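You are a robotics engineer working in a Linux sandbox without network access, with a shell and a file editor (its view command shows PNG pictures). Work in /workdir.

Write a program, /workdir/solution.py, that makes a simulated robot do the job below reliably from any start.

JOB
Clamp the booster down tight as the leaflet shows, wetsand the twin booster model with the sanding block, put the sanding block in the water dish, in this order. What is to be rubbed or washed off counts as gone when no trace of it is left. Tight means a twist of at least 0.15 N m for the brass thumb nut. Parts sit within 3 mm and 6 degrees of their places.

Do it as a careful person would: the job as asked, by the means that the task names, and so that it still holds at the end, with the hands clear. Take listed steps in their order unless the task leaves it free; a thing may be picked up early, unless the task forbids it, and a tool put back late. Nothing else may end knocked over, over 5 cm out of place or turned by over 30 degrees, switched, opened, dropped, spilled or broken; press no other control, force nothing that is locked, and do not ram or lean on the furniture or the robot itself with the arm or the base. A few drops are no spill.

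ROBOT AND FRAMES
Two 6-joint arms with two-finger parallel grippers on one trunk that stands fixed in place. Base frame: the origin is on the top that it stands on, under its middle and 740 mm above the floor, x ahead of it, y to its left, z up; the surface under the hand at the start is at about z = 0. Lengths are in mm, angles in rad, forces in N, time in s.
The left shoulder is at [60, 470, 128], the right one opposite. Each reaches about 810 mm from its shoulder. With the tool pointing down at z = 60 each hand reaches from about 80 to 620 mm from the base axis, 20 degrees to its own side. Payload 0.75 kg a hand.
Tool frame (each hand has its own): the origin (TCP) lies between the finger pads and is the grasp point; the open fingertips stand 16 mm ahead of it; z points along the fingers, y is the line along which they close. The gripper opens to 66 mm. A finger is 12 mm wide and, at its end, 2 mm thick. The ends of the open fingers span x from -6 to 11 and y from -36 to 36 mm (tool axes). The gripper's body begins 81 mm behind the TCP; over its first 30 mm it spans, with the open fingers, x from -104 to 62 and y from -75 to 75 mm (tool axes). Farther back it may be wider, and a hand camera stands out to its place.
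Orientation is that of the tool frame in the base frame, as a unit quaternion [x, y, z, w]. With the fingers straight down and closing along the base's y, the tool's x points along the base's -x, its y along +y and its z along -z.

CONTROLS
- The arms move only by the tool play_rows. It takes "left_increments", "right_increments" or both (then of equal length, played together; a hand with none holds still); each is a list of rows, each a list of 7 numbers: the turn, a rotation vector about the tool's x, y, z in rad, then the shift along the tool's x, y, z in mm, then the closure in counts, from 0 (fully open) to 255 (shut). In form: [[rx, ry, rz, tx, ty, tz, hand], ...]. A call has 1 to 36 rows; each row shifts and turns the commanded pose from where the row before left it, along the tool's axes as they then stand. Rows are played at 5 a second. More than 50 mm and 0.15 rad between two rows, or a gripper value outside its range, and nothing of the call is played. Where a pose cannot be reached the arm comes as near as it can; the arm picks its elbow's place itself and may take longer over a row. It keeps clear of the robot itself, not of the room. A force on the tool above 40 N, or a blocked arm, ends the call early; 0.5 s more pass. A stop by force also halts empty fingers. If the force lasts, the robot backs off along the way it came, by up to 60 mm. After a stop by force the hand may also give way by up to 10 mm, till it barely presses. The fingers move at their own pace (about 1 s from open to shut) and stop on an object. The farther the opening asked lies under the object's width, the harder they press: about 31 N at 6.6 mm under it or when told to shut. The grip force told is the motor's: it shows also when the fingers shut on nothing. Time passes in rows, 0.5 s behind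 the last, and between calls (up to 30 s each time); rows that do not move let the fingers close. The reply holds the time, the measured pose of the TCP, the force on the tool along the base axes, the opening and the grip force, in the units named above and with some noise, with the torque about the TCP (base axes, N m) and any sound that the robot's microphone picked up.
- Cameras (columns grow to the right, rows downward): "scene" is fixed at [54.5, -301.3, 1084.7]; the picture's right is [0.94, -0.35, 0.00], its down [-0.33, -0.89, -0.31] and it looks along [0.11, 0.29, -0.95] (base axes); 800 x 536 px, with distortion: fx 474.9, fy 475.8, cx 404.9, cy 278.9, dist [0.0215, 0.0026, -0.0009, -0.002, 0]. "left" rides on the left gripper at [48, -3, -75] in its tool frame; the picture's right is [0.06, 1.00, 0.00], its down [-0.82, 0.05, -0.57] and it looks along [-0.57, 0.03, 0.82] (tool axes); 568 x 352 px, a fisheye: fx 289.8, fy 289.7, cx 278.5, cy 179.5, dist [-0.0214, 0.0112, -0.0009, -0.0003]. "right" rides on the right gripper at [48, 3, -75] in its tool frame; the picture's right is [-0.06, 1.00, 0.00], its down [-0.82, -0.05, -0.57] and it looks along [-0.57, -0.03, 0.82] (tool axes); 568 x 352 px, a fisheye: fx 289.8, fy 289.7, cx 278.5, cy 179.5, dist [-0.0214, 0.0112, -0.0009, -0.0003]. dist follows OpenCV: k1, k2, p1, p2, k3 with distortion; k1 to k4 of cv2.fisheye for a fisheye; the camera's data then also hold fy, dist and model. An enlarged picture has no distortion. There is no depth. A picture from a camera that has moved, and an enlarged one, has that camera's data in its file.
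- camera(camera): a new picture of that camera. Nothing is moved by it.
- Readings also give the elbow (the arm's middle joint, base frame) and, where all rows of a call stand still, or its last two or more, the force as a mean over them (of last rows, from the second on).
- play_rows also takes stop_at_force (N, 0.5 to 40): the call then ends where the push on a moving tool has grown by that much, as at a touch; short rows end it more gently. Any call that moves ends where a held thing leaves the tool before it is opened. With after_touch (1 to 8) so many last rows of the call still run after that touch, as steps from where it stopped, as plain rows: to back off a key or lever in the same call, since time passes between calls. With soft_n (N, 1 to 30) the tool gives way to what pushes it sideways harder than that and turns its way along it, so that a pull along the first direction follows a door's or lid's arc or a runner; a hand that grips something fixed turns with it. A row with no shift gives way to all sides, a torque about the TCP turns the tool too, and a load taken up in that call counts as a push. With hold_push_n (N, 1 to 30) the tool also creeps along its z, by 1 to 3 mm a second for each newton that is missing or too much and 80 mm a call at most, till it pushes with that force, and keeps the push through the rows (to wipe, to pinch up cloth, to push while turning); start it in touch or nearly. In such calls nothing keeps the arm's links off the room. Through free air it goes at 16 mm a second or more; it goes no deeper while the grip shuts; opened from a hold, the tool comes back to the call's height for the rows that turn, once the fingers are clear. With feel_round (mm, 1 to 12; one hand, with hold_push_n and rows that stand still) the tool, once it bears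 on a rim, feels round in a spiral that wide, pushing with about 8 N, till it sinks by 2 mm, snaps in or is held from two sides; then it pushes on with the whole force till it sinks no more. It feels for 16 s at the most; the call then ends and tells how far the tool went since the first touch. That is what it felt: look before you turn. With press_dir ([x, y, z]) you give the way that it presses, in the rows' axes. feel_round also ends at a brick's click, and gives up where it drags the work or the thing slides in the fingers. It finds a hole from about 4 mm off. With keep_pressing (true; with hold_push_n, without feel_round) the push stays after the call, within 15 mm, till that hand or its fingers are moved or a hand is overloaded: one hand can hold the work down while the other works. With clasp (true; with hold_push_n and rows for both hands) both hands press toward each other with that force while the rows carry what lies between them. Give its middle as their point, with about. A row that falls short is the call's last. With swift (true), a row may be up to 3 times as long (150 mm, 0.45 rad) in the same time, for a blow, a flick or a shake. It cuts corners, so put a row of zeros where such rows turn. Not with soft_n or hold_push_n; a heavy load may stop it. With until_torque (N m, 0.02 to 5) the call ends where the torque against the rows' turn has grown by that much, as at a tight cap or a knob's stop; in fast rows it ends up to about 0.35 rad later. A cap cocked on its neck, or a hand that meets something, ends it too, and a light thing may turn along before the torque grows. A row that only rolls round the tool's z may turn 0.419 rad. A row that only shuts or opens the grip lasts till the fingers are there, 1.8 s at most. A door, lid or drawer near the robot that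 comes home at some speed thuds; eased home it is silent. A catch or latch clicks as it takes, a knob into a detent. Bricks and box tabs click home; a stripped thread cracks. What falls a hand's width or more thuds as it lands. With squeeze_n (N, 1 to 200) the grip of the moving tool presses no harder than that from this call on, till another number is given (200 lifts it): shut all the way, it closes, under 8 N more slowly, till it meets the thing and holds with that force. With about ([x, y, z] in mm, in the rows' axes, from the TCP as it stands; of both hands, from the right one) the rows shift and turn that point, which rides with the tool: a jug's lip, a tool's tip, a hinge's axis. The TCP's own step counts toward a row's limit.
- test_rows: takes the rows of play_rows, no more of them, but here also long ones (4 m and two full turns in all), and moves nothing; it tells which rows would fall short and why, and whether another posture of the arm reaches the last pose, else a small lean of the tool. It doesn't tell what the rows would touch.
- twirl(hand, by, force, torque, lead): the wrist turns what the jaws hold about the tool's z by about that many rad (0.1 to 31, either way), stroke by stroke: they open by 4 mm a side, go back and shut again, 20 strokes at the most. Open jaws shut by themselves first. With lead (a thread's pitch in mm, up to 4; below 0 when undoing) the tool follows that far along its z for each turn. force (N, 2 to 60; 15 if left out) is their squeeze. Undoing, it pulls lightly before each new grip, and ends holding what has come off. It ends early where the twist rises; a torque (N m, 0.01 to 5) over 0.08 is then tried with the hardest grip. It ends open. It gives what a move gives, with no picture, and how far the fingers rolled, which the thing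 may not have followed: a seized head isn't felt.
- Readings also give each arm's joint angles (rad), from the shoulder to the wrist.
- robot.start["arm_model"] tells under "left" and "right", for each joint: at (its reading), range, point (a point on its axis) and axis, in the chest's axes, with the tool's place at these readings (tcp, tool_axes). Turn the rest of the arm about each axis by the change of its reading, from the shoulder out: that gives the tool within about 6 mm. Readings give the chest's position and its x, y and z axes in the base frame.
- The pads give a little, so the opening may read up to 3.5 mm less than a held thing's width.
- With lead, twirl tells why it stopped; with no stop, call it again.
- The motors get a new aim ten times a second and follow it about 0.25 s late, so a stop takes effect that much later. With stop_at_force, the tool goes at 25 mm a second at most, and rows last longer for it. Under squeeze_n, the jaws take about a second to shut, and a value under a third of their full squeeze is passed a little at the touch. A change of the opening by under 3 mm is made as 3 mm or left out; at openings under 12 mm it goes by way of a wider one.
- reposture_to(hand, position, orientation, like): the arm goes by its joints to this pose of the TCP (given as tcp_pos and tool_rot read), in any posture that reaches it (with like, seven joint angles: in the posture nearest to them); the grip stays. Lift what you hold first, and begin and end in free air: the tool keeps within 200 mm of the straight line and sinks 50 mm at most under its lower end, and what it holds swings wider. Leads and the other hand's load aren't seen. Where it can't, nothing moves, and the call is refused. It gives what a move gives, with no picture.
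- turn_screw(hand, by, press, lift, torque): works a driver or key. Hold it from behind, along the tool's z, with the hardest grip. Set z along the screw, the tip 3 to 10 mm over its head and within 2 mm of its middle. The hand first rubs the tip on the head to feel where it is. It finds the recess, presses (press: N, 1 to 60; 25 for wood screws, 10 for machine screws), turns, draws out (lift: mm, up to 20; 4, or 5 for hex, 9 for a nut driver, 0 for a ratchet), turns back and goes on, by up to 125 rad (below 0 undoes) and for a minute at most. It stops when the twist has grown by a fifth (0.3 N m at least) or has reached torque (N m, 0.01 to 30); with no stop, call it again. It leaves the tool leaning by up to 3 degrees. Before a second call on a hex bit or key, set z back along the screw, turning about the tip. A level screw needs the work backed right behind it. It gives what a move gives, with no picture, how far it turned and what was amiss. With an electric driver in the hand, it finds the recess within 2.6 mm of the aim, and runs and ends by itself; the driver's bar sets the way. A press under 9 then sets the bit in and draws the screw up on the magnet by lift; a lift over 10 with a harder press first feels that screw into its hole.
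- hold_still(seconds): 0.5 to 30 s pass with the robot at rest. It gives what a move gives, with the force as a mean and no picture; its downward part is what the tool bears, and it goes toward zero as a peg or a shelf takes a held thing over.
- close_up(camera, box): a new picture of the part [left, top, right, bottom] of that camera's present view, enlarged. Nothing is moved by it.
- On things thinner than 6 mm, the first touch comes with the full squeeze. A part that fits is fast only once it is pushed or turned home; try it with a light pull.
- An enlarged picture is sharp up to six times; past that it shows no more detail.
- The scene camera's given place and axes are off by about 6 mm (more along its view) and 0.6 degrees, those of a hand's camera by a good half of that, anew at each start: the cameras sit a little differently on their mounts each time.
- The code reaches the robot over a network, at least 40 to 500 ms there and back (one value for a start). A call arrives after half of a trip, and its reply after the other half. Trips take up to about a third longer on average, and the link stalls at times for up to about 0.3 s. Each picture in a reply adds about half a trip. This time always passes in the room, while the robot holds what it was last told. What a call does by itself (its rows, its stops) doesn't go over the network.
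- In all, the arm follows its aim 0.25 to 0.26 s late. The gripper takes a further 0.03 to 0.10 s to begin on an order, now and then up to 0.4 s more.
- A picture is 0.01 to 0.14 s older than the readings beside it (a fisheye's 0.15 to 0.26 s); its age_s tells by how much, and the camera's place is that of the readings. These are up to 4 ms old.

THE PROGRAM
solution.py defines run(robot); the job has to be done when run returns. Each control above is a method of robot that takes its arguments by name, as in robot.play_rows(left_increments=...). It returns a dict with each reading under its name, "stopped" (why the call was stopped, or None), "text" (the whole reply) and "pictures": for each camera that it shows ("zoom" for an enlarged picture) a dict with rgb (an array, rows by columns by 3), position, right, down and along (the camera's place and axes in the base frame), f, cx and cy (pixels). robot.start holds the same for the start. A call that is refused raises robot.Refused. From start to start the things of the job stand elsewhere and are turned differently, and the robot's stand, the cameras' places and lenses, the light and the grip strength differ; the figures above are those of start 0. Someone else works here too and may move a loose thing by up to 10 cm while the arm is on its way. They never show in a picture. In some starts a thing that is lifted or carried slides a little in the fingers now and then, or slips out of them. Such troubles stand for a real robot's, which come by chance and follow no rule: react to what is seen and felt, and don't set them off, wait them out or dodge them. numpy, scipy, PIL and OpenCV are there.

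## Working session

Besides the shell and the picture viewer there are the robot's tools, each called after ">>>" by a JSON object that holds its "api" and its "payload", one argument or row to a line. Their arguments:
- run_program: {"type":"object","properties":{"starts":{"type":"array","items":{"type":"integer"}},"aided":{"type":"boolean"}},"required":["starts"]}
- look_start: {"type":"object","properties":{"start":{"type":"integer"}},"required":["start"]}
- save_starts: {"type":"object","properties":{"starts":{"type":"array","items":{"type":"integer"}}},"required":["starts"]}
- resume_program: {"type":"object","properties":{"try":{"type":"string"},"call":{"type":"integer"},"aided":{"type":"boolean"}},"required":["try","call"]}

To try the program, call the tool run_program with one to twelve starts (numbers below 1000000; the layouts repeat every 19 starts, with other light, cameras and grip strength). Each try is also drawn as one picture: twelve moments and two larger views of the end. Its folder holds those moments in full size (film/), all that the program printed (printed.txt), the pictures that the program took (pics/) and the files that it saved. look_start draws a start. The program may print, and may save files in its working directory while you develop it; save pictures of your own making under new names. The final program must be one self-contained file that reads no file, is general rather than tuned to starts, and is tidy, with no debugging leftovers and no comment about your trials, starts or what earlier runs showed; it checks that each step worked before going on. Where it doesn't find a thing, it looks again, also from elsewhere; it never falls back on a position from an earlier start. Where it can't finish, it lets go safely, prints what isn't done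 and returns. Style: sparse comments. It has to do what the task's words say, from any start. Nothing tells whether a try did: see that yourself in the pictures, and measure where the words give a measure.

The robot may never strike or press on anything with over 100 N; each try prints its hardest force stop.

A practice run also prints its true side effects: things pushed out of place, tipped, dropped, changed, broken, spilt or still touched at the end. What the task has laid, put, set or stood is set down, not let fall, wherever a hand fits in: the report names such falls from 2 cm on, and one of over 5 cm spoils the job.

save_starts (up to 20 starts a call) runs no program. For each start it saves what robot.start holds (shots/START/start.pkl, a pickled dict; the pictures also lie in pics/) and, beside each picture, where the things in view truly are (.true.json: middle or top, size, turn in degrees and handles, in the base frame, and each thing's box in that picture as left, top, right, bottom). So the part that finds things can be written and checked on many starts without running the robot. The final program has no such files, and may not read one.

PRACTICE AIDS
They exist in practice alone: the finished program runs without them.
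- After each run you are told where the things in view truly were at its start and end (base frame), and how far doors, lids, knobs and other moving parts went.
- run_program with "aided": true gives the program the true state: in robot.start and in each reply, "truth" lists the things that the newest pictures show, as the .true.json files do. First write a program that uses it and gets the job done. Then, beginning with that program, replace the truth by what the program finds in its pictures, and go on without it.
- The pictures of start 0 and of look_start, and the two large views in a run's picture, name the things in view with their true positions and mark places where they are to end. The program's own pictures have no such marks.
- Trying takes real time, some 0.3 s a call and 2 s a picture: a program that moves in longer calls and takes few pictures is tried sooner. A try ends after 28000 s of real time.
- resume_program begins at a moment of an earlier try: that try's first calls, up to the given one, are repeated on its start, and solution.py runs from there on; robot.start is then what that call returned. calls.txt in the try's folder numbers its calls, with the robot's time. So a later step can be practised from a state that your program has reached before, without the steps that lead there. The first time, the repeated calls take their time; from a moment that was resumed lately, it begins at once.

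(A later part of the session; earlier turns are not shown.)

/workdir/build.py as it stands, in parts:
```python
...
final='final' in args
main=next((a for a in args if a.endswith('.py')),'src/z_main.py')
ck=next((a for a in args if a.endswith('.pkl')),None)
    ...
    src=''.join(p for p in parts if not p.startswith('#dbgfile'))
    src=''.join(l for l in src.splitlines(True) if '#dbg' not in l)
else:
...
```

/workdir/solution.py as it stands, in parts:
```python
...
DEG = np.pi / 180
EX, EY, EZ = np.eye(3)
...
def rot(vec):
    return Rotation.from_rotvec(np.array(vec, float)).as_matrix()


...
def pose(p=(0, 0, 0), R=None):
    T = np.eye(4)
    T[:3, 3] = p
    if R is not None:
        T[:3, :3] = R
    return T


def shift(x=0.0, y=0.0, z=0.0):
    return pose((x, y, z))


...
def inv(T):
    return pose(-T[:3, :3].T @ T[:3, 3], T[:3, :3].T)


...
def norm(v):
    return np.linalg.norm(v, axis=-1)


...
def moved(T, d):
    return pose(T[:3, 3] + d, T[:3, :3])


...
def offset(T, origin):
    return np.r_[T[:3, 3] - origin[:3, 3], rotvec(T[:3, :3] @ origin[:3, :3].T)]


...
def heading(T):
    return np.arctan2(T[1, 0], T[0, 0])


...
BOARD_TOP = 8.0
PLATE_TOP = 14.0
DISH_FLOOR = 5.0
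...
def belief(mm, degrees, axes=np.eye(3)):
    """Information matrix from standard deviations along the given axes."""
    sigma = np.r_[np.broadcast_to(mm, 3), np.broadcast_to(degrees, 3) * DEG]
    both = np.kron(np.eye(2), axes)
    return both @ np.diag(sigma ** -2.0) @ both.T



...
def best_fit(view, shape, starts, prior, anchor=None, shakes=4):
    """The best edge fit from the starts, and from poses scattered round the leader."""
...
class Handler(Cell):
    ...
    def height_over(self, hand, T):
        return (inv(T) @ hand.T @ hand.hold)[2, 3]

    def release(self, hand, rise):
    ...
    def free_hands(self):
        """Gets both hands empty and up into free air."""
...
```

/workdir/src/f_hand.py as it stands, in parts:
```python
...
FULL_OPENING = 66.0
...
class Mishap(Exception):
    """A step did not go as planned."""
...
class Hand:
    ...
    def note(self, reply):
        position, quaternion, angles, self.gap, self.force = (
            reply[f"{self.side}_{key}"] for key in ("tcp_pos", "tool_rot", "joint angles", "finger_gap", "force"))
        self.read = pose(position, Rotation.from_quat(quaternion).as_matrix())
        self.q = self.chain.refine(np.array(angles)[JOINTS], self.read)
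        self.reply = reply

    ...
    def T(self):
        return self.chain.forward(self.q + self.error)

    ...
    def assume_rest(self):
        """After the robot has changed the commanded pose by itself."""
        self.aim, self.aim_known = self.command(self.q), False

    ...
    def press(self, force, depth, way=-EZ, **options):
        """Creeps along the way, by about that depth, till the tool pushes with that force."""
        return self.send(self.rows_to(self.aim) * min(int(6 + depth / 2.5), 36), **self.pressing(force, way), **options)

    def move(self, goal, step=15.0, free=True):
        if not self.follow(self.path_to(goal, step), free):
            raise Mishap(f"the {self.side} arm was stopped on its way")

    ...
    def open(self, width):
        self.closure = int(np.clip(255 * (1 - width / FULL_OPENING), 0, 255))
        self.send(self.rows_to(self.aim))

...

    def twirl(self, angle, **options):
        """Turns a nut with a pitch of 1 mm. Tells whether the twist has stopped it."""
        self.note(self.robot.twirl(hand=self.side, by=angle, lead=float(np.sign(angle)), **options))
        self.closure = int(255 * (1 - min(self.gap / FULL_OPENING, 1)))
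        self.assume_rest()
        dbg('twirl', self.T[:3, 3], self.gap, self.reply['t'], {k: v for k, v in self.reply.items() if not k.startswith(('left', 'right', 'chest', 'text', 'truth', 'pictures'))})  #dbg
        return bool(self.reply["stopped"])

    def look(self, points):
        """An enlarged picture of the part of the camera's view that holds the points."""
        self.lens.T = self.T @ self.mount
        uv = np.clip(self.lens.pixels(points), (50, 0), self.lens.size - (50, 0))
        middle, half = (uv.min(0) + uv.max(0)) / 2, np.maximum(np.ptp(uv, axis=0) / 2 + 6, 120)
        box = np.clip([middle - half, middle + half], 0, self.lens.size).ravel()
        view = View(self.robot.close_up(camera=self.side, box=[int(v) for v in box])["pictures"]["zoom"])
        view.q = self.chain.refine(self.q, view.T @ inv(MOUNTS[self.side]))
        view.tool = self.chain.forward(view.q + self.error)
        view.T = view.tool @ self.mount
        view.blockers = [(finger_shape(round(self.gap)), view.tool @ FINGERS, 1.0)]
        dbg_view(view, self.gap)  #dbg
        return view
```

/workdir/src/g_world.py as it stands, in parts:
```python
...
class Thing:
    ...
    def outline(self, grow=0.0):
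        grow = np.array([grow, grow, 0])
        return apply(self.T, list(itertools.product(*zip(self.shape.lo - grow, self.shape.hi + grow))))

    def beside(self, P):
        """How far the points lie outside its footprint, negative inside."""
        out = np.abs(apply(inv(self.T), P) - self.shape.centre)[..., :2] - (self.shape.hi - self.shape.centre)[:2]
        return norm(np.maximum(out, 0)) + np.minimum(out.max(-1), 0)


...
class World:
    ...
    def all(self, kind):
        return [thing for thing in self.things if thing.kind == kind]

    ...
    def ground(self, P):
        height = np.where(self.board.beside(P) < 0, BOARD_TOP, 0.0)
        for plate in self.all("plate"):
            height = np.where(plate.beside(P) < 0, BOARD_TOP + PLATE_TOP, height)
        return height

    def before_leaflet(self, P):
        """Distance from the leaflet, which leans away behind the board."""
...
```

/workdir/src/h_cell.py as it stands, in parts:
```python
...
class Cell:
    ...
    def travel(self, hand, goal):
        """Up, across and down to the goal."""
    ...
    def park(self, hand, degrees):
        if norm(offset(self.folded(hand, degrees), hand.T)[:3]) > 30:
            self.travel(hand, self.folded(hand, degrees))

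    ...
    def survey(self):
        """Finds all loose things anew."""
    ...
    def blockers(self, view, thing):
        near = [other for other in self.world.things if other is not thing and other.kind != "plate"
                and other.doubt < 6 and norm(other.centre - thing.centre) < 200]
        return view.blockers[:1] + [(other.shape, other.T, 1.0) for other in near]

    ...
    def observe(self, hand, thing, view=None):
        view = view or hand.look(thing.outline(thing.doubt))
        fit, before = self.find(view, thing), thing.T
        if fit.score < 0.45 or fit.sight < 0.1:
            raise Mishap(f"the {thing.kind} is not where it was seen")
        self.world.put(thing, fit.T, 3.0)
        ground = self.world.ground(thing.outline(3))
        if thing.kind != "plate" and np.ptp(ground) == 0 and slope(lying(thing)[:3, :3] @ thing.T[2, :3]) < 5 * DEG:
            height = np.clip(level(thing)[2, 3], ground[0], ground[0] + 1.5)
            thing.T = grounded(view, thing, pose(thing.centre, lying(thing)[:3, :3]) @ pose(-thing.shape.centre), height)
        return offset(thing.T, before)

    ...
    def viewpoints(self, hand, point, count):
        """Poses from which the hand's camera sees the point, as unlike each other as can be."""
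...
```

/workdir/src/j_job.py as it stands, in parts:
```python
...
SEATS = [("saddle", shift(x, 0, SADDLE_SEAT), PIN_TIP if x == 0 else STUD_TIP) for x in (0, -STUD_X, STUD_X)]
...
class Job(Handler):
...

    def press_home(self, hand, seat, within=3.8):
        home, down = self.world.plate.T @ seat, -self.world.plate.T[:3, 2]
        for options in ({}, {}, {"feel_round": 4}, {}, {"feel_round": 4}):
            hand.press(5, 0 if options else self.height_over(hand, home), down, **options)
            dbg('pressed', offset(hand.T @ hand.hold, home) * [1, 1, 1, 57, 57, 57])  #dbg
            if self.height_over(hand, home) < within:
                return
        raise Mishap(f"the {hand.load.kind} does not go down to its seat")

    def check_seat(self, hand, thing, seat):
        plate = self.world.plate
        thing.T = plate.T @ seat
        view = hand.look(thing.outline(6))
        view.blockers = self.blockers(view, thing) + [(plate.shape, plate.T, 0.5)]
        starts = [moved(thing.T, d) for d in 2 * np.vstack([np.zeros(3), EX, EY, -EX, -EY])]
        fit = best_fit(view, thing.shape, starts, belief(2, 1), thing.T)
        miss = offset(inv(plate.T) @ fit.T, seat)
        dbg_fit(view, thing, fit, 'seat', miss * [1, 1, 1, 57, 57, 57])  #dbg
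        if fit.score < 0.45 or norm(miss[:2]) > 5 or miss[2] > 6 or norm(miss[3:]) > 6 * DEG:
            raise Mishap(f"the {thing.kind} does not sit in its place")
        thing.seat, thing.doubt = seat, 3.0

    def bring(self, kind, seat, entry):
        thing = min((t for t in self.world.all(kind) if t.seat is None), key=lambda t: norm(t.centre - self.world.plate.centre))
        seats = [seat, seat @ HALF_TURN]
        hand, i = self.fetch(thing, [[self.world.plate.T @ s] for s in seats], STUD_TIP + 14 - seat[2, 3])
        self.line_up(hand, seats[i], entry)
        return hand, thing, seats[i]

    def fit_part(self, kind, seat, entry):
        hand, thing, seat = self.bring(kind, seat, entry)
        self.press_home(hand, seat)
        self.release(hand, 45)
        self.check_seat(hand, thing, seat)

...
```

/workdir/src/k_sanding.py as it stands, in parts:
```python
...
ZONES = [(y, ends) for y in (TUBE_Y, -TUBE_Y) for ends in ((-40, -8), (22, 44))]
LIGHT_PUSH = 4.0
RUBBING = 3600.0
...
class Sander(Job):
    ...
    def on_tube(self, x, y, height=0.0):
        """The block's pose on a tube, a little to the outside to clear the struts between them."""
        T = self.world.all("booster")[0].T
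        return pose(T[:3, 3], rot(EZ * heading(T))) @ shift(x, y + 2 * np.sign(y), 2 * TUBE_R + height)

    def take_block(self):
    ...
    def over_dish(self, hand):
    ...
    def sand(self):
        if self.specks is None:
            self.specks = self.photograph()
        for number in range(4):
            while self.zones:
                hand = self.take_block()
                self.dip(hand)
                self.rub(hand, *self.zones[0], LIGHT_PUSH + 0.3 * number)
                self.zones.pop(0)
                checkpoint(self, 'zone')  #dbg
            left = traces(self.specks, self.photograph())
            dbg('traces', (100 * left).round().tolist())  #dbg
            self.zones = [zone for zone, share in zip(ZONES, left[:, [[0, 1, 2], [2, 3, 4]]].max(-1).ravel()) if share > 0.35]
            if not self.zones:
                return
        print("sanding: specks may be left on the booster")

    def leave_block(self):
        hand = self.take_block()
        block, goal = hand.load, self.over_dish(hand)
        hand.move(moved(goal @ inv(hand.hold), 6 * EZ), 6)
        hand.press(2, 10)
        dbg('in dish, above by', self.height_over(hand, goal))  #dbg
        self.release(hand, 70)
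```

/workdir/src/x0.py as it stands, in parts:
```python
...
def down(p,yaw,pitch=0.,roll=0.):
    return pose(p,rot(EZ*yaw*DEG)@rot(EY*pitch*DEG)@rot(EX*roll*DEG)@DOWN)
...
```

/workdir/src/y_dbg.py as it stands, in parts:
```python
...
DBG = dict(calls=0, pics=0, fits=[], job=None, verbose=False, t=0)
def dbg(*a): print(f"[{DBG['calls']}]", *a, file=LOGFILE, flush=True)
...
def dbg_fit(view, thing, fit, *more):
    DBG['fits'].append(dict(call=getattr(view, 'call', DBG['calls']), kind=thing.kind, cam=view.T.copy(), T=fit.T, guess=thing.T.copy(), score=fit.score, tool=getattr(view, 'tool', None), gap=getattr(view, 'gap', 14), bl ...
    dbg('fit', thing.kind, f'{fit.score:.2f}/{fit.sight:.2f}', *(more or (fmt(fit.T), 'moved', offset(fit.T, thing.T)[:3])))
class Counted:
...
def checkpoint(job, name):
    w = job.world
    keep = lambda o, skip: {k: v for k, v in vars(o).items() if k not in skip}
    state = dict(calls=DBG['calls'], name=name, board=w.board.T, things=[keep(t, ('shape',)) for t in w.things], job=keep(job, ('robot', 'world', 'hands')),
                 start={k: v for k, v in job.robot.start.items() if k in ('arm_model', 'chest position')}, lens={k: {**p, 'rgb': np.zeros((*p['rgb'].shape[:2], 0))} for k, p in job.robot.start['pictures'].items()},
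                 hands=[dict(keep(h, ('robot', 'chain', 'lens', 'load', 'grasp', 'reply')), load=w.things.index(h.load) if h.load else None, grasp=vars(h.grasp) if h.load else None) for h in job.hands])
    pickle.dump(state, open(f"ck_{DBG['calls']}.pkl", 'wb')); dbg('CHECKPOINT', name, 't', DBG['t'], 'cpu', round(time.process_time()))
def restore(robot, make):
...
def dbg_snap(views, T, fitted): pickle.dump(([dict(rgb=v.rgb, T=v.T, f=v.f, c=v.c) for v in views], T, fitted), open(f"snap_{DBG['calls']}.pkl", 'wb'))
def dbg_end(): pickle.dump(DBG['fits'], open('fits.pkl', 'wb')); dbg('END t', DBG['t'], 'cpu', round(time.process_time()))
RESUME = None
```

```bash
cd /workdir && python - <<'E'
def sub(p,*pairs):
    s=open(p).read()
    for a,b in zip(pairs[::2],pairs[1::2]):
        assert s.count(a)==1,(p,a,s.count(a));s=s.replace(a,b)
    open(p,'w').write(s)
open('ed.py','w').write('''def sub(p,*pairs):
    p='/workdir/src/'+p;s=open(p).read()
    for a,b in zip(pairs[::2],pairs[1::2]):
        assert s.count(a)==1,(p,a,s.count(a));s=s.replace(a,b)
    open(p,'w').write(s)
def block(p,start,end,new):
    p='/workdir/src/'+p;s=open(p).read();a=s.index(start);b=s.index(end,a+1) if end else len(s)
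    open(p,'w').write(s[:a]+new+s[b:])
''')
from ed import sub,block
sub('k_sanding.py','''        T = self.world.all("booster")[0].T
        return pose(T[:3, 3], rot(EZ * heading(T))) @ shift(x,''','''        return self.world.all("booster")[0].T @ shift(x,''',
'LIGHT_PUSH = 4.0','LIGHT_PUSH = 3.7','share > 0.35','share > 0.3')
block('k_sanding.py','    def leave_block',None,'''    def block_in_dish(self):
        block, dish = self.world.all("block")[0], self.world.all("dish")[0]
        return norm((block.centre - dish.centre)[:2]) < 28

    def leave_block(self):
        if any(hand.load for hand in self.hands) or not self.block_in_dish():
            hand = self.take_block()
            block, goal = hand.load, self.over_dish(hand)
            hand.move(moved(goal @ inv(hand.hold), 6 * EZ), 6)
            hand.press(2, 10)
            dbg('in dish, above by', self.height_over(hand, goal))  #dbg
            self.release(hand, 60)
            self.observe(hand, block)
        if not self.block_in_dish():
            raise Mishap("the block is not in the dish")
''')
sub('g_world.py','''            height = np.where(plate.beside(P) < 0, BOARD_TOP + PLATE_TOP, height)
''','''            height = np.where(plate.beside(P) < 0, BOARD_TOP + PLATE_TOP, height)
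        for dish in self.all("dish"):
            height = np.where(norm((P - dish.centre)[..., :2]) < 45, dish.T[2, 3] + DISH_FLOOR, height)
''')
sub('h_cell.py','''        if fit.score < 0.45 or fit.sight < 0.1:''','''        if fit.score < 0.42 or fit.sight < 0.07:''',
'''        if thing.kind != "plate" and np.ptp(ground) == 0''','''        if thing.kind not in ("plate", "dish") and np.ptp(ground) == 0''')
block('f_hand.py','    def twirl(','    def look(','''    def twirl(self, angle, **options):
        """Turns a nut with a pitch of 1 mm. Tells how far, and why it stopped."""
        self.note(self.robot.twirl(hand=self.side, by=angle, lead=float(np.sign(angle)), force=18, **options))
        self.closure = 255 if self.gap < self.grasp.width + 2 else int(255 * (1 - min(self.gap / FULL_OPENING, 1)))
        self.assume_rest()
        dbg('twirl', self.T[:3, 3], self.gap, self.reply.get('fingers rolled'), self.reply.get('strokes'), self.reply['stopped'])  #dbg
        return abs(self.reply.get("fingers rolled", 0.0)), self.reply["stopped"] or ""

''')
sub('j_job.py','within=3.8','within=4.3')
block('j_job.py','    def check_seat','    def bring','''    def sits(self, hand, thing, seat):
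        plate = self.world.plate
        thing.T = plate.T @ seat
        view = hand.look(thing.outline(6))
        view.blockers = self.blockers(view, thing) + [(plate.shape, plate.T, 0.5)]
        starts = [moved(thing.T, d) for d in 2 * np.vstack([np.zeros(3), EX, EY, -EX, -EY])]
        fit = best_fit(view, thing.shape, starts, belief(2, 1), thing.T)
        miss = offset(inv(plate.T) @ fit.T, seat)
        dbg_fit(view, thing, fit, 'seat', miss * [1, 1, 1, 57, 57, 57])  #dbg
        return fit.score > 0.45 and norm(miss[:2]) < 5 and miss[2] < 6 and norm(miss[3:]) < 6 * DEG

    def check_seat(self, hand, thing, seat):
        """Looks whether the thing sits in its place, in doubt also from other sides."""
        plate = self.world.plate
        if not self.sits(hand, thing, seat):
            for goal in self.viewpoints(hand, thing.centre, 3):
                self.travel(hand, goal)
                self.observe(hand, plate)
                if self.sits(hand, thing, seat):
                    break
            else:
                raise Mishap(f"the {thing.kind} does not sit in its place")
        thing.seat, thing.doubt = seat, 3.0

''')
block('j_job.py','    def fit_part',None,'''    def screw_on(self, hand):
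        """Turns the nut down. If it gets tight too soon or not at all, it is taken off again."""
        turned, stops = 0.0, 0
        while turned < 80 and stops < 3:
            angle, stop = hand.twirl(25, torque=0.3)
            turned, stops = turned + max(angle, 3), stops + bool(stop)
            if turned > 24 and ("twist" in stop or "too hard" in stop):
                return
        for _ in range(6):
            hand.twirl(-25)
            if hand.closure == 255:
                break
        raise Mishap("the nut does not get tight")

    def fit(self, kind, seat, entry):
        hand, thing, seat = self.bring(kind, seat, entry)
        self.press_home(hand, seat, 13 if kind == "nut" else 4.3)
        if kind == "nut":
            self.screw_on(hand)
            thing.seat = seat
        self.release(hand, 45)
        if kind == "nut":
            thing.T = self.world.plate.T @ seat
        else:
            self.check_seat(hand, thing, seat)
''')
sub('j_job.py','def press_home(self, hand, seat, within=4.3)','def press_home(self, hand, seat, within)')
sub('j_job.py','''    def fit(self, kind, seat, entry):
''','''    def fit(self, kind, seat, entry):
        if any(thing.seat is not None and norm(offset(thing.seat, seat)[:3]) < 1 for thing in self.world.things):
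            return
''')
open('src/z_main.py','w').write('''

# ---------------------------------------------------------------- the whole job

def attempt(job, name, step, fresh):
    """Does the step. After a mishap it frees the hands, finds all things anew and tries again."""
    for number in range(5):
        try:
            if number or fresh:
                job.free_hands()
                job.survey()
            step()
            return True
        except Exception as trouble:
            print(f"{name}: {trouble}")
            dbg_trouble(name, trouble)  #dbg
    return False


def run(robot):
    robot = Counted(robot)  #dbg
    job = Sander(robot) if not RESUME else restore(robot, Sander)  #dbg
    #final job = Sander(robot)
    steps = [("finding the things", job.get_bearings)]
    steps += [(f"fitting a {kind}", functools.partial(job.fit, kind, seat, entry)) for kind, seat, entry in SEATS]
    steps += [("sanding", job.sand), ("putting the block in the dish", job.leave_block)]
    for number, (name, step) in enumerate(steps):
        if number < getattr(job, 'done', 0): continue  #dbg
        if not attempt(job, name, step, fresh=number == 0):
            print("Not done:", "; ".join(name for name, _ in steps[number:]))
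            break
        job.done = number + 1; checkpoint(job, name)  #dbg
    for hand in job.hands:
        with contextlib.suppress(Exception):
            job.free_hands()
            job.park(hand, 0)
    dbg_end()  #dbg
''')
sub('y_dbg.py','def dbg_end():','''def dbg_trouble(name, trouble):
    import traceback
    dbg('MISHAP', name, repr(trouble), '' if isinstance(trouble, Mishap) else traceback.format_exc()[-600:])
    pickle.dump(DBG['fits'], open('fits.pkl', 'wb'))
def dbg_end():''')
E
sed -i "s/    src=''.join(l for l in src.splitlines(True) if '#dbg' not in l)/    src=''.join(l.replace('#final ','') for l in src.splitlines(True) if '#dbg' not in l)/" build.py
python build.py && python -m pyflakes solution.py 2>/dev/null | head
```

```text
1843 lines
```

>>> {"api": "run_program", "payload": {
  "starts": [100,101,102,103,104,105,106,107,108,109,110,111]
}}

```text
start 100: the program did not end by itself; ended at 32 s after 23 calls; force stops 0; side effects: none; picture: runs/036_start100/film.png
truly, at the start (base frame, mm): cradle plate middle [294.0, -62.0, 52.0], turned -90.0 degrees; twin booster model middle [411.0, 187.0, 24.0], turned -90.0 degrees; blue saddle middle [218.0, 162.0, 19.0], turned 87.0 degrees; blue saddle middle [190.0, 53.0, 19.0], turned 48.0 degrees; blue saddle middle [267.0, 256.0, 19.0], turned -129.0 degrees; orange clamp bar middle [168.0, 248.0, 15.0], turned 97.0 degrees; orange clamp bar middle [64.0, 246.0, 11.0], turned 75.0 degrees; brass thumb nut middle [423.0, -181.0, 16.0], turned -106.0 degrees; brass thumb nut middle [406.0, -423.0, 16.0], turned -50.0 degrees; sanding block middle [236.0, -361.0, 20.0], turned -17.0 degrees; wet dish top [125.0, -276.0, 5.0], turned -29.0 degrees; sanding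 board middle [344.0, -63.0, 4.0], turned -90.0 degrees; cradle leaflet middle [635.0, -97.0, 133.0], turned -93.0 degrees; water dish middle [125.0, -276.0, 16.0], turned -29.0 degrees; folded blue t-shirt middle [387.0, 540.0, 31.0], turned -89.0 degrees; folded blue t-shirt middle [397.0, 544.0, 10.0], turned -91.0 degrees
truly, at the end (base frame, mm): cradle plate middle [294.0, -62.0, 52.0], turned -90.0 degrees; twin booster model middle [411.0, 187.0, 24.0], turned -90.0 degrees; blue saddle middle [218.0, 162.0, 19.0], turned 87.0 degrees; blue saddle middle [190.0, 53.0, 19.0], turned 48.0 degrees; blue saddle middle [267.0, 256.0, 19.0], turned -129.0 degrees; orange clamp bar middle [168.0, 248.0, 15.0], turned 97.0 degrees; orange clamp bar middle [64.0, 246.0, 11.0], turned 75.0 degrees; brass thumb nut middle [423.0, -181.0, 16.0], turned -106.0 degrees; brass thumb nut middle [406.0, -423.0, 16.0], turned -50.0 degrees; sanding block middle [236.0, -361.0, 20.0], turned -17.0 degrees; wet dish top [125.0, -276.0, 5.0], turned -29.0 degrees; water dish middle [125.0, -276.0, 16.0], turned -29.0 degrees

start 101: the program ran to its end; ended at 2240 s after 829 calls; force stops 0; side effects: none; picture: runs/036_start101/film.png
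truly, at the start (base frame, mm): cradle plate middle [281.0, -225.0, 51.0], turned -171.0 degrees; twin booster model middle [425.0, 100.0, 24.0], turned -90.0 degrees; blue saddle middle [316.0, 83.0, 19.0], turned 131.0 degrees; blue saddle middle [117.0, -54.0, 11.0], turned 175.0 degrees; blue saddle middle [142.0, 180.0, 11.0], turned 151.0 degrees; orange clamp bar middle [288.0, 207.0, 19.0], turned -143.0 degrees; orange clamp bar middle [180.0, 245.0, 15.0], turned -89.0 degrees; brass thumb nut middle [469.0, -208.0, 16.0], turned 69.0 degrees; brass thumb nut middle [487.0, -438.0, 16.0], turned -52.0 degrees; sanding block middle [70.0, -287.0, 12.0], turned 52.0 degrees; wet dish top [275.0, -460.0, 13.0], turned -90.0 degrees; sanding board middle [360.0, -150.0, 4.0], turned -90.0 degrees; cradle leaflet middle [637.0, -169.0, 133.0], turned -88.0 degrees; water dish middle [275.0, -460.0, 24.0], turned -90.0 degrees
truly, at the end (base frame, mm): cradle plate middle [272.0, -229.0, 51.0], turned -168.0 degrees; twin booster model middle [273.0, -229.0, 52.0], turned 12.0 degrees; blue saddle middle [180.0, -249.0, 32.0], turned -168.0 degrees; blue saddle middle [272.0, -229.0, 33.0], turned 12.0 degrees; blue saddle middle [364.0, -210.0, 34.0], turned 12.0 degrees; orange clamp bar middle [179.0, -249.0, 68.0], turned 179.0 degrees; orange clamp bar middle [363.0, -210.0, 70.0], turned 11.0 degrees; brass thumb nut middle [179.0, -248.0, 88.0], turned 124.0 degrees; brass thumb nut middle [363.0, -210.0, 88.0], turned -143.0 degrees; sanding block middle [272.0, -457.0, 25.0], turned 1.0 degrees; wet dish top [275.0, -460.0, 13.0], turned -90.0 degrees; water dish middle [275.0, -460.0, 24.0], turned -90.0 degrees; folded blue t-shirt middle [387.0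, 440.0, 31.0], turned -89.0 degrees; folded blue t-shirt middle [397.0, 445.0, 10.0], turned -91.0 degrees; sanding board middle [360.0, -150.0, 4.0], turned -90.0 degrees
fitting a bar: the left arm was stopped on its way
sanding: the plate is not where it was seen

start 102: the program did not end by itself; ended at 24 s after 23 calls; force stops 0; side effects: none; picture: runs/036_start102/film.png
truly, at the start (base frame, mm): cradle plate middle [310.0, -150.0, 52.0], turned -90.0 degrees; twin booster model middle [425.0, 100.0, 24.0], turned -90.0 degrees; blue saddle middle [330.0, 40.0, 19.0], turned 39.0 degrees; blue saddle middle [197.0, -47.0, 18.0], turned -118.0 degrees; blue saddle middle [208.0, 87.0, 19.0], turned 53.0 degrees; orange clamp bar middle [209.0, 158.0, 15.0], turned 116.0 degrees; orange clamp bar middle [232.0, 243.0, 15.0], turned -33.0 degrees; brass thumb nut middle [507.0, -119.0, 16.0], turned -86.0 degrees; brass thumb nut middle [363.0, -455.0, 16.0], turned -4.0 degrees; sanding block middle [311.0, -380.0, 20.0], turned -129.0 degrees; wet dish top [159.0, -295.0, 9.0], turned -95.0 degrees; sanding board middle [360.0, -150.0, 4.0], turned -90.0 degrees; water dish middle [158.0, -295.0, 20.0], turned -95.0 degrees; cradle leaflet middle [641.0, -199.0, 133.0], turned -90.0 degrees; folded blue t-shirt middle [387.0, 440.0, 31.0], turned -89.0 degrees; folded blue t-shirt middle [397.0, 445.0, 10.0], turned -91.0 degrees
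truly, at the end (base frame, mm): cradle plate middle [310.0, -150.0, 52.0], turned -90.0 degrees; twin booster model middle [425.0, 100.0, 24.0], turned -90.0 degrees; blue saddle middle [330.0, 40.0, 19.0], turned 39.0 degrees; blue saddle middle [197.0, -47.0, 18.0], turned -118.0 degrees; blue saddle middle [208.0, 87.0, 19.0], turned 53.0 degrees; orange clamp bar middle [209.0, 158.0, 15.0], turned 116.0 degrees; orange clamp bar middle [232.0, 243.0, 15.0], turned -33.0 degrees; brass thumb nut middle [507.0, -119.0, 16.0], turned -86.0 degrees; brass thumb nut middle [363.0, -455.0, 16.0], turned -4.0 degrees; sanding block middle [311.0, -380.0, 20.0], turned -129.0 degrees; wet dish top [159.0, -295.0, 9.0], turned -95.0 degrees; water dish middle [158.0, -295.0, 20.0], turned -95.0 degrees

start 103: the program did not end by itself; ended at 26 s after 24 calls; force stops 0; side effects: none; picture: runs/036_start103/film.png
truly, at the start (base frame, mm): cradle plate middle [316.0, -88.0, 52.0], turned 21.0 degrees; twin booster model middle [425.0, 200.0, 24.0], turned -90.0 degrees; blue saddle middle [127.0, 55.0, 11.0], turned 105.0 degrees; blue saddle middle [311.0, 86.0, 19.0], turned -180.0 degrees; blue saddle middle [194.0, 218.0, 18.0], turned -101.0 degrees; orange clamp bar middle [293.0, 362.0, 15.0], turned 138.0 degrees; orange clamp bar middle [105.0, 277.0, 11.0], turned 180.0 degrees; brass thumb nut middle [444.0, -257.0, 16.0], turned -14.0 degrees; brass thumb nut middle [420.0, -419.0, 16.0], turned 67.0 degrees; sanding block middle [217.0, -253.0, 20.0], turned -107.0 degrees; wet dish top [308.0, -370.0, 13.0], turned -13.0 degrees; sanding board middle [360.0, -50.0, 4.0], turned -90.0 degrees; water dish middle [308.0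, -370.0, 24.0], turned -13.0 degrees; cradle leaflet middle [635.0, -50.0, 133.0], turned -90.0 degrees
truly, at the end (base frame, mm): cradle plate middle [316.0, -88.0, 52.0], turned 21.0 degrees; twin booster model middle [425.0, 200.0, 24.0], turned -90.0 degrees; blue saddle middle [127.0, 55.0, 11.0], turned 105.0 degrees; blue saddle middle [311.0, 86.0, 19.0], turned -180.0 degrees; blue saddle middle [194.0, 218.0, 18.0], turned -101.0 degrees; orange clamp bar middle [293.0, 362.0, 15.0], turned 138.0 degrees; orange clamp bar middle [105.0, 277.0, 11.0], turned 180.0 degrees; brass thumb nut middle [444.0, -257.0, 16.0], turned -14.0 degrees; brass thumb nut middle [420.0, -419.0, 16.0], turned 67.0 degrees; sanding block middle [217.0, -253.0, 20.0], turned -107.0 degrees; wet dish top [308.0, -370.0, 13.0], turned -13.0 degrees; water dish middle [308.0, -370.0, 24.0], turned -13.0 degrees

start 104: the program did not end by itself; ended at 24 s after 24 calls; force stops 0; side effects: none; picture: runs/036_start104/film.png
truly, at the start (base frame, mm): cradle plate middle [317.0, -89.0, 52.0], turned 151.0 degrees; twin booster model middle [425.0, 200.0, 24.0], turned -90.0 degrees; blue saddle middle [119.0, 130.0, 11.0], turned -24.0 degrees; blue saddle middle [315.0, 175.0, 19.0], turned 101.0 degrees; blue saddle middle [289.0, 341.0, 19.0], turned 93.0 degrees; orange clamp bar middle [185.0, 218.0, 15.0], turned 160.0 degrees; orange clamp bar middle [199.0, 323.0, 15.0], turned 37.0 degrees; brass thumb nut middle [440.0, -264.0, 16.0], turned -71.0 degrees; brass thumb nut middle [373.0, -365.0, 16.0], turned -24.0 degrees; sanding block middle [137.0, -261.0, 12.0], turned 23.0 degrees; wet dish top [254.0, -364.0, 13.0],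 turned -76.0 degrees; sanding board middle [360.0, -50.0, 4.0], turned -90.0 degrees; cradle leaflet middle [635.0, -69.0, 133.0], turned -89.0 degrees; water dish middle [254.0, -364.0, 24.0], turned -76.0 degrees; folded blue t-shirt middle [387.0, 540.0, 31.0], turned -89.0 degrees; folded blue t-shirt middle [397.0, 545.0, 10.0], turned -91.0 degrees
truly, at the end (base frame, mm): cradle plate middle [317.0, -89.0, 52.0], turned 151.0 degrees; twin booster model middle [425.0, 200.0, 24.0], turned -90.0 degrees; blue saddle middle [119.0, 130.0, 11.0], turned -24.0 degrees; blue saddle middle [315.0, 175.0, 19.0], turned 101.0 degrees; blue saddle middle [289.0, 341.0, 19.0], turned 93.0 degrees; orange clamp bar middle [185.0, 218.0, 15.0], turned 160.0 degrees; orange clamp bar middle [199.0, 323.0, 15.0], turned 37.0 degrees; brass thumb nut middle [440.0, -264.0, 16.0], turned -71.0 degrees; brass thumb nut middle [373.0, -365.0, 16.0], turned -24.0 degrees; sanding block middle [137.0, -261.0, 12.0], turned 23.0 degrees; wet dish top [254.0, -364.0, 13.0], turned -76.0 degrees; water dish middle [254.0, -364.0, 24.0], turned -76.0 degrees

start 105: the program did not end by itself; ended at 21 s after 24 calls; force stops 0; side effects: none; picture: runs/036_start105/film.png
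truly, at the start (base frame, mm): cradle plate middle [271.0, -73.0, 52.0], turned 27.0 degrees; twin booster model middle [420.0, 210.0, 24.0], turned -91.0 degrees; blue saddle middle [296.0, 121.0, 19.0], turned -68.0 degrees; blue saddle middle [311.0, 186.0, 19.0], turned -110.0 degrees; blue saddle middle [168.0, 198.0, 11.0], turned -157.0 degrees; orange clamp bar middle [177.0, 338.0, 15.0], turned -81.0 degrees; orange clamp bar middle [61.0, 241.0, 11.0], turned -65.0 degrees; brass thumb nut middle [458.0, -167.0, 16.0], turned 132.0 degrees; brass thumb nut middle [349.0, -391.0, 16.0], turned -13.0 degrees; sanding block middle [274.0, -231.0, 20.0], turned -30.0 degrees; wet dish top [260.0, -348.0, 13.0], turned -91.0 degrees; sanding board middle [350.0, -39.0, 4.0], turned -91.0 degrees; water dish middle [260.0, -348.0, 24.0], turned -91.0 degrees; cradle leaflet middle [642.0, -39.0, 133.0], turned -89.0 degrees; folded blue t-shirt middle [387.0, 540.0, 31.0], turned -89.0 degrees; folded blue t-shirt middle [397.0, 544.0, 10.0], turned -91.0 degrees
truly, at the end (base frame, mm): cradle plate middle [271.0, -73.0, 52.0], turned 27.0 degrees; twin booster model middle [420.0, 210.0, 24.0], turned -91.0 degrees; blue saddle middle [296.0, 121.0, 19.0], turned -68.0 degrees; blue saddle middle [311.0, 186.0, 19.0], turned -110.0 degrees; blue saddle middle [168.0, 198.0, 11.0], turned -157.0 degrees; orange clamp bar middle [177.0, 338.0, 15.0], turned -81.0 degrees; orange clamp bar middle [61.0, 241.0, 11.0], turned -65.0 degrees; brass thumb nut middle [458.0, -167.0, 16.0], turned 132.0 degrees; brass thumb nut middle [349.0, -391.0, 16.0], turned -13.0 degrees; sanding block middle [274.0, -231.0, 20.0], turned -30.0 degrees; wet dish top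 [260.0, -348.0, 13.0], turned -91.0 degrees; water dish middle [260.0, -348.0, 24.0], turned -91.0 degrees

start 106: the program did not end by itself; ended at 26 s after 24 calls; force stops 0; side effects: none; picture: runs/036_start106/film.png
truly, at the start (base frame, mm): cradle plate middle [308.0, -132.0, 52.0], turned -90.0 degrees; twin booster model middle [421.0, 119.0, 24.0], turned -90.0 degrees; blue saddle middle [292.0, 42.0, 19.0], turned -91.0 degrees; blue saddle middle [162.0, -16.0, 15.0], turned -67.0 degrees; blue saddle middle [184.0, 102.0, 17.0], turned 70.0 degrees; orange clamp bar middle [170.0, 226.0, 15.0], turned 143.0 degrees; orange clamp bar middle [289.0, 238.0, 19.0], turned 120.0 degrees; brass thumb nut middle [488.0, -230.0, 16.0], turned 103.0 degrees; brass thumb nut middle [459.0, -455.0, 16.0], turned -97.0 degrees; sanding block middle [319.0, -319.0, 20.0], turned -4.0 degrees; wet dish top [100.0, -243.0, 5.0], turned -147.0 degrees; sanding board middle [358.0, -132.0, 4.0], turned -90.0 degrees; water dish middle [100.0, -243.0, 16.0], turned -147.0 degrees; cradle leaflet middle [643.0, -175.0, 133.0], turned -90.0 degrees; folded blue t-shirt middle [387.0, 440.0, 31.0], turned -89.0 degrees; folded blue t-shirt middle [397.0, 445.0, 10.0], turned -91.0 degrees
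truly, at the end (base frame, mm): cradle plate middle [308.0, -132.0, 52.0], turned -90.0 degrees; twin booster model middle [421.0, 119.0, 24.0], turned -90.0 degrees; blue saddle middle [292.0, 42.0, 19.0], turned -91.0 degrees; blue saddle middle [162.0, -16.0, 15.0], turned -67.0 degrees; blue saddle middle [184.0, 102.0, 17.0], turned 70.0 degrees; orange clamp bar middle [170.0, 226.0, 15.0], turned 143.0 degrees; orange clamp bar middle [289.0, 238.0, 19.0], turned 120.0 degrees; brass thumb nut middle [488.0, -230.0, 16.0], turned 103.0 degrees; brass thumb nut middle [459.0, -455.0, 16.0], turned -97.0 degrees; sanding block middle [319.0, -319.0, 20.0], turned -4.0 degrees; wet dish top [100.0, -243.0, 5.0], turned -147.0 degrees; water dish middle [100.0, -243.0, 16.0], turned -147.0 degrees

start 107: the program did not end by itself; ended at 23 s after 22 calls; force stops 0; side effects: none; picture: runs/036_start107/film.png
truly, at the start (base frame, mm): cradle plate middle [274.0, -123.0, 51.0], turned 168.0 degrees; twin booster model middle [425.0, 200.0, 24.0], turned -90.0 degrees; blue saddle middle [324.0, 42.0, 19.0], turned -100.0 degrees; blue saddle middle [136.0, 120.0, 11.0], turned -151.0 degrees; blue saddle middle [297.0, 305.0, 19.0], turned -72.0 degrees; orange clamp bar middle [228.0, 342.0, 15.0], turned 2.0 degrees; orange clamp bar middle [44.0, 231.0, 11.0], turned -149.0 degrees; brass thumb nut middle [457.0, -104.0, 16.0], turned -19.0 degrees; brass thumb nut middle [417.0, -379.0, 16.0], turned 78.0 degrees; sanding block middle [325.0, -245.0, 20.0], turned -175.0 degrees; wet dish top [256.0, -368.0, 13.0], turned -173.0 degrees; sanding board middle [360.0, -50.0, 4.0], turned -90.0 degrees; water dish middle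 [256.0, -368.0, 24.0], turned -173.0 degrees; cradle leaflet middle [635.0, -50.0, 133.0], turned -90.0 degrees; folded blue t-shirt middle [387.0, 540.0, 31.0], turned -89.0 degrees; folded blue t-shirt middle [397.0, 544.0, 10.0], turned -91.0 degrees
truly, at the end (base frame, mm): cradle plate middle [274.0, -123.0, 51.0], turned 168.0 degrees; twin booster model middle [425.0, 200.0, 24.0], turned -90.0 degrees; blue saddle middle [324.0, 42.0, 19.0], turned -100.0 degrees; blue saddle middle [136.0, 120.0, 11.0], turned -151.0 degrees; blue saddle middle [297.0, 305.0, 19.0], turned -72.0 degrees; orange clamp bar middle [228.0, 342.0, 15.0], turned 2.0 degrees; orange clamp bar middle [44.0, 231.0, 11.0], turned -149.0 degrees; brass thumb nut middle [457.0, -104.0, 16.0], turned -19.0 degrees; brass thumb nut middle [417.0, -379.0, 16.0], turned 78.0 degrees; sanding block middle [325.0, -245.0, 20.0], turned -175.0 degrees; wet dish top [256.0, -368.0, 13.0], turned -173.0 degrees; water dish middle [256.0, -368.0, 24.0], turned -173.0 degrees

start 108: the program did not end by itself; ended at 33 s after 22 calls; force stops 0; side effects: none; picture: runs/036_start108/film.png
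truly, at the start (base frame, mm): cradle plate middle [310.0, 0.0, 52.0], turned -90.0 degrees; twin booster model middle [425.0, 250.0, 24.0], turned -90.0 degrees; blue saddle middle [173.0, -108.0, 15.0], turned -101.0 degrees; blue saddle middle [91.0, 170.0, 11.0], turned 87.0 degrees; blue saddle middle [265.0, 274.0, 19.0], turned -90.0 degrees; orange clamp bar middle [137.0, 266.0, 11.0], turned 128.0 degrees; orange clamp bar middle [265.0, 342.0, 19.0], turned 118.0 degrees; brass thumb nut middle [442.0, -109.0, 16.0], turned 141.0 degrees; brass thumb nut middle [400.0, -368.0, 16.0], turned -55.0 degrees; sanding block middle [191.0, 96.0, 18.0], turned -49.0 degrees; wet dish top [238.0, -262.0, 13.0], turned 140.0 degrees; sanding board middle [360.0, 0.0, 4.0], turned -90.0 degrees; water dish middle [238.0, -262.0, 24.0], turned 140.0 degrees; cradle leaflet middle [642.0, 1.0, 133.0], turned -91.0 degrees
truly, at the end (base frame, mm): cradle plate middle [310.0, 0.0, 52.0], turned -90.0 degrees; twin booster model middle [425.0, 250.0, 24.0], turned -90.0 degrees; blue saddle middle [173.0, -108.0, 15.0], turned -101.0 degrees; blue saddle middle [91.0, 170.0, 11.0], turned 87.0 degrees; blue saddle middle [265.0, 274.0, 19.0], turned -90.0 degrees; orange clamp bar middle [137.0, 266.0, 11.0], turned 128.0 degrees; orange clamp bar middle [265.0, 342.0, 19.0], turned 118.0 degrees; brass thumb nut middle [442.0, -109.0, 16.0], turned 141.0 degrees; brass thumb nut middle [400.0, -368.0, 16.0], turned -55.0 degrees; sanding block middle [191.0, 96.0, 18.0], turned -49.0 degrees; wet dish top [238.0, -262.0, 13.0], turned 140.0 degrees; water dish middle [238.0, -262.0, 24.0], turned 140.0 degrees

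start 109: the program ran to its end; ended at 120 s after 66 calls; force stops 0; side effects: none; picture: runs/036_start109/film.png
truly, at the start (base frame, mm): cradle plate middle [269.0, -61.0, 52.0], turned -149.0 degrees; twin booster model middle [425.0, 200.0, 24.0], turned -90.0 degrees; blue saddle middle [277.0, 109.0, 19.0], turned 90.0 degrees; blue saddle middle [265.0, 174.0, 19.0], turned -89.0 degrees; blue saddle middle [265.0, 224.0, 19.0], turned -90.0 degrees; orange clamp bar middle [122.0, 219.0, 11.0], turned -100.0 degrees; orange clamp bar middle [234.0, 300.0, 19.0], turned -124.0 degrees; brass thumb nut middle [348.0, -215.0, 16.0], turned 173.0 degrees; brass thumb nut middle [400.0, -394.0, 16.0], turned 26.0 degrees; sanding block middle [316.0, -265.0, 20.0], turned 159.0 degrees; wet dish top [216.0, -325.0, 13.0], turned 84.0 degrees; sanding board middle [360.0, -50.0, 4.0], turned -90.0 degrees; water dish middle [216.0, -325.0, 24.0], turned 84.0 degrees; cradle leaflet middle [634.0, -71.0, 133.0], turned -90.0 degrees
truly, at the end (base frame, mm): cradle plate middle [269.0, -61.0, 52.0], turned -149.0 degrees; twin booster model middle [425.0, 200.0, 24.0], turned -90.0 degrees; blue saddle middle [277.0, 109.0, 19.0], turned 90.0 degrees; blue saddle middle [265.0, 174.0, 19.0], turned -89.0 degrees; blue saddle middle [265.0, 224.0, 19.0], turned -90.0 degrees; orange clamp bar middle [122.0, 219.0, 11.0], turned -100.0 degrees; orange clamp bar middle [234.0, 300.0, 19.0], turned -124.0 degrees; brass thumb nut middle [348.0, -215.0, 16.0], turned 173.0 degrees; brass thumb nut middle [400.0, -394.0, 16.0], turned 26.0 degrees; sanding block middle [316.0, -265.0, 20.0], turned 159.0 degrees; wet dish top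 [216.0, -325.0, 13.0], turned 84.0 degrees; folded blue t-shirt middle [387.0, 540.0, 31.0], turned -89.0 degrees; folded blue t-shirt middle [397.0, 544.0, 10.0], turned -91.0 degrees; water dish middle [216.0, -325.0, 24.0], turned 84.0 degrees
finding the things: index 457 is out of bounds for axis 1 with size 457
finding the things: index 457 is out of bounds for axis 1 with size 457
finding the things: index 457 is out of bounds for axis 1 with size 457
finding the things: index 457 is out of bounds for axis 1 with size 457
finding the things: index 457 is out of bounds for axis 1 with size 457
Not done: finding the things; fitting a saddle; fitting a saddle; fitting a saddle; fitting a booster; fitting a bar; fitting a bar; fitting a nut; fitting a nut; sanding; putting the block in the dish

start 110: the program ran to its end; ended at 1703 s after 690 calls; force stops 0; side effects: none; picture: runs/036_start110/film.png
truly, at the start (base frame, mm): cradle plate middle [296.0, -70.0, 52.0], turned -90.0 degrees; twin booster model middle [425.0, 200.0, 24.0], turned -90.0 degrees; blue saddle middle [166.0, 77.0, 15.0], turned 72.0 degrees; blue saddle middle [309.0, 207.0, 19.0], turned 169.0 degrees; blue saddle middle [148.0, 229.0, 11.0], turned -95.0 degrees; orange clamp bar middle [213.0, 281.0, 15.0], turned -102.0 degrees; orange clamp bar middle [177.0, 347.0, 11.0], turned 121.0 degrees; brass thumb nut middle [429.0, -29.0, 16.0], turned -1.0 degrees; brass thumb nut middle [438.0, -322.0, 16.0], turned -7.0 degrees; sanding block middle [185.0, -164.0, 17.0], turned -33.0 degrees; wet dish top [167.0, -295.0, 10.0], turned 163.0 degrees; sanding board middle [360.0, -50.0, 4.0], turned -90.0 degrees; water dish middle [165.0, -295.0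, 21.0], turned 163.0 degrees; cradle leaflet middle [643.0, 13.0, 133.0], turned -91.0 degrees
truly, at the end (base frame, mm): cradle plate middle [294.0, -70.0, 52.0], turned -90.0 degrees; twin booster model middle [294.0, -72.0, 53.0], turned -90.0 degrees; blue saddle middle [294.0, -70.0, 35.0], turned 90.0 degrees; blue saddle middle [295.0, -164.0, 34.0], turned -90.0 degrees; blue saddle middle [294.0, 23.0, 35.0], turned 90.0 degrees; orange clamp bar middle [295.0, -164.0, 70.0], turned -90.0 degrees; orange clamp bar middle [293.0, 23.0, 69.0], turned 9.0 degrees; brass thumb nut middle [294.0, -164.0, 88.0], turned -17.0 degrees; brass thumb nut middle [293.0, 24.0, 93.0], turned -114.0 degrees; sanding block middle [184.0, -164.0, 17.0], turned -33.0 degrees; wet dish top [166.0, -295.0, 10.0], turned 163.0 degrees; folded blue t-shirt middle [387.0, 540.0, 31.0], turned -89.0 degrees; folded blue t-shirt middle [397.0, 544.0, 10.0], turned -91.0 degrees; water dish middle [165.0, -295.0, 21.0], turned 163.0 degrees
fitting a nut: the nut does not get tight
fitting a nut: not all things are found
fitting a nut: not all things are found
fitting a nut: not all things are found
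fitting a nut: not all things are found
Not done: fitting a nut; sanding; putting the block in the dish

start 111: the program did not end by itself; ended at 26 s after 20 calls; force stops 0; side effects: none; picture: runs/036_start111/film.png
truly, at the start (base frame, mm): cradle plate middle [288.0, -70.0, 51.0], turned 167.0 degrees; twin booster model middle [425.0, 201.0, 24.0], turned -90.0 degrees; blue saddle middle [87.0, 129.0, 11.0], turned -134.0 degrees; blue saddle middle [274.0, 166.0, 19.0], turned 90.0 degrees; blue saddle middle [255.0, 273.0, 19.0], turned 73.0 degrees; orange clamp bar middle [156.0, 203.0, 11.0], turned -86.0 degrees; orange clamp bar middle [281.0, 364.0, 15.0], turned -159.0 degrees; brass thumb nut middle [499.0, -202.0, 16.0], turned 3.0 degrees; brass thumb nut middle [461.0, -361.0, 16.0], turned 179.0 degrees; sanding block middle [177.0, 69.0, 16.0], turned 145.0 degrees; wet dish top [275.0, -359.0, 13.0], turned -90.0 degrees; sanding board middle [360.0, -49.0, 4.0], turned -90.0 degrees; cradle leaflet middle [640.0, -62.0, 133.0], turned -91.0 degrees; water dish middle [275.0, -359.0, 24.0], turned -90.0 degrees; folded blue t-shirt middle [387.0, 540.0, 31.0], turned -89.0 degrees
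truly, at the end (base frame, mm): cradle plate middle [288.0, -70.0, 51.0], turned 167.0 degrees; twin booster model middle [425.0, 201.0, 24.0], turned -90.0 degrees; blue saddle middle [87.0, 129.0, 11.0], turned -134.0 degrees; blue saddle middle [274.0, 166.0, 19.0], turned 90.0 degrees; blue saddle middle [255.0, 273.0, 19.0], turned 73.0 degrees; orange clamp bar middle [156.0, 203.0, 11.0], turned -86.0 degrees; orange clamp bar middle [281.0, 364.0, 15.0], turned -159.0 degrees; brass thumb nut middle [499.0, -202.0, 16.0], turned 3.0 degrees; brass thumb nut middle [461.0, -361.0, 16.0], turned 179.0 degrees; sanding block middle [177.0, 69.0, 16.0], turned 145.0 degrees; wet dish top [275.0, -359.0, 13.0], turned -90.0 degrees; water dish middle [275.0, -359.0, 24.0], turned -90.0 degrees
```

```bash
cd /workdir; free -m; cat /sys/fs/cgroup/memory.max 2>/dev/null; cat /sys/fs/cgroup/memory.events 2>/dev/null; ls runs/036_start100; tail -3 runs/036_start100/printed.txt; tail -2 runs/036_start100/log.txt | cut -c1-200; grep -m1 -A12 MISHAP runs/036_start109/log.txt | cut -c1-200
```

```text
               total        used        free      shared  buff/cache   available
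Mem:            3984         333        3691          13         167        3651
Swap:              0           0           0
calls.txt
film
film.png
log.txt
pics
printed.txt
solution.py
[23]   candidate saddle [334.6 460.6   6.8] ypr[86.1 67.1 -4. ] 0.43 0.11 1.0 0.38
[23]   candidate saddle [451.8 467.6   0.9] ypr[85.5  1.2 -6.1] 0.36 0.15 1.0 0.48
[18] MISHAP finding the things IndexError('index 457 is out of bounds for axis 1 with size 457') ^^^^^^^^^^^^^^^^^^^^^^^^^^^^^^^^^^^^^^^^^^^^
  File "solution.py", line 1066, in find_all
    for T in scan(view, SHAPES[kind], starts, step, bonus, count + (4 if kind in TINTS else 2)):
             ~~~~^^^^^^^^^^^^^^^^^^^^^^^^^^^^^^^^^^^^^^^^^^^^^^^^^^^^^^^^^^^^^^^^^^^^^^^^^^^^^^
  File "solution.py", line 559, in scan
    here = np.sqrt(np.tensordot(ways / ways.sum(1, keepdims=True), windows[edge_ways(across), v, u], 1).prod(0))
                                                                   ~~~~~~~^^^^^^^^^^^^^^^^^^^^^^^^^
IndexError: index 457 is out of bounds for axis 1 with size 457

[26] MISHAP finding the things IndexError('index 457 is out of bounds for axis 1 with size 457') ^^^^^^^^^^^^^^^^^^^^^^^^^^^^^^^^^^^^^^^^^^^^
  File "solution.py", line 1066, in find_all
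    for T in scan(view, SHAPES[kind], starts, step, bonus, count + (4 if kind in TINTS else 2)):
             ~~~~^^^^^^^^^^^^^^^^^^^^^^^^^^^^^^^^^^^^^^^^^^^^^^^^^^^^^^^^^^^^^^^^^^^^^^^^^^^^^^
```

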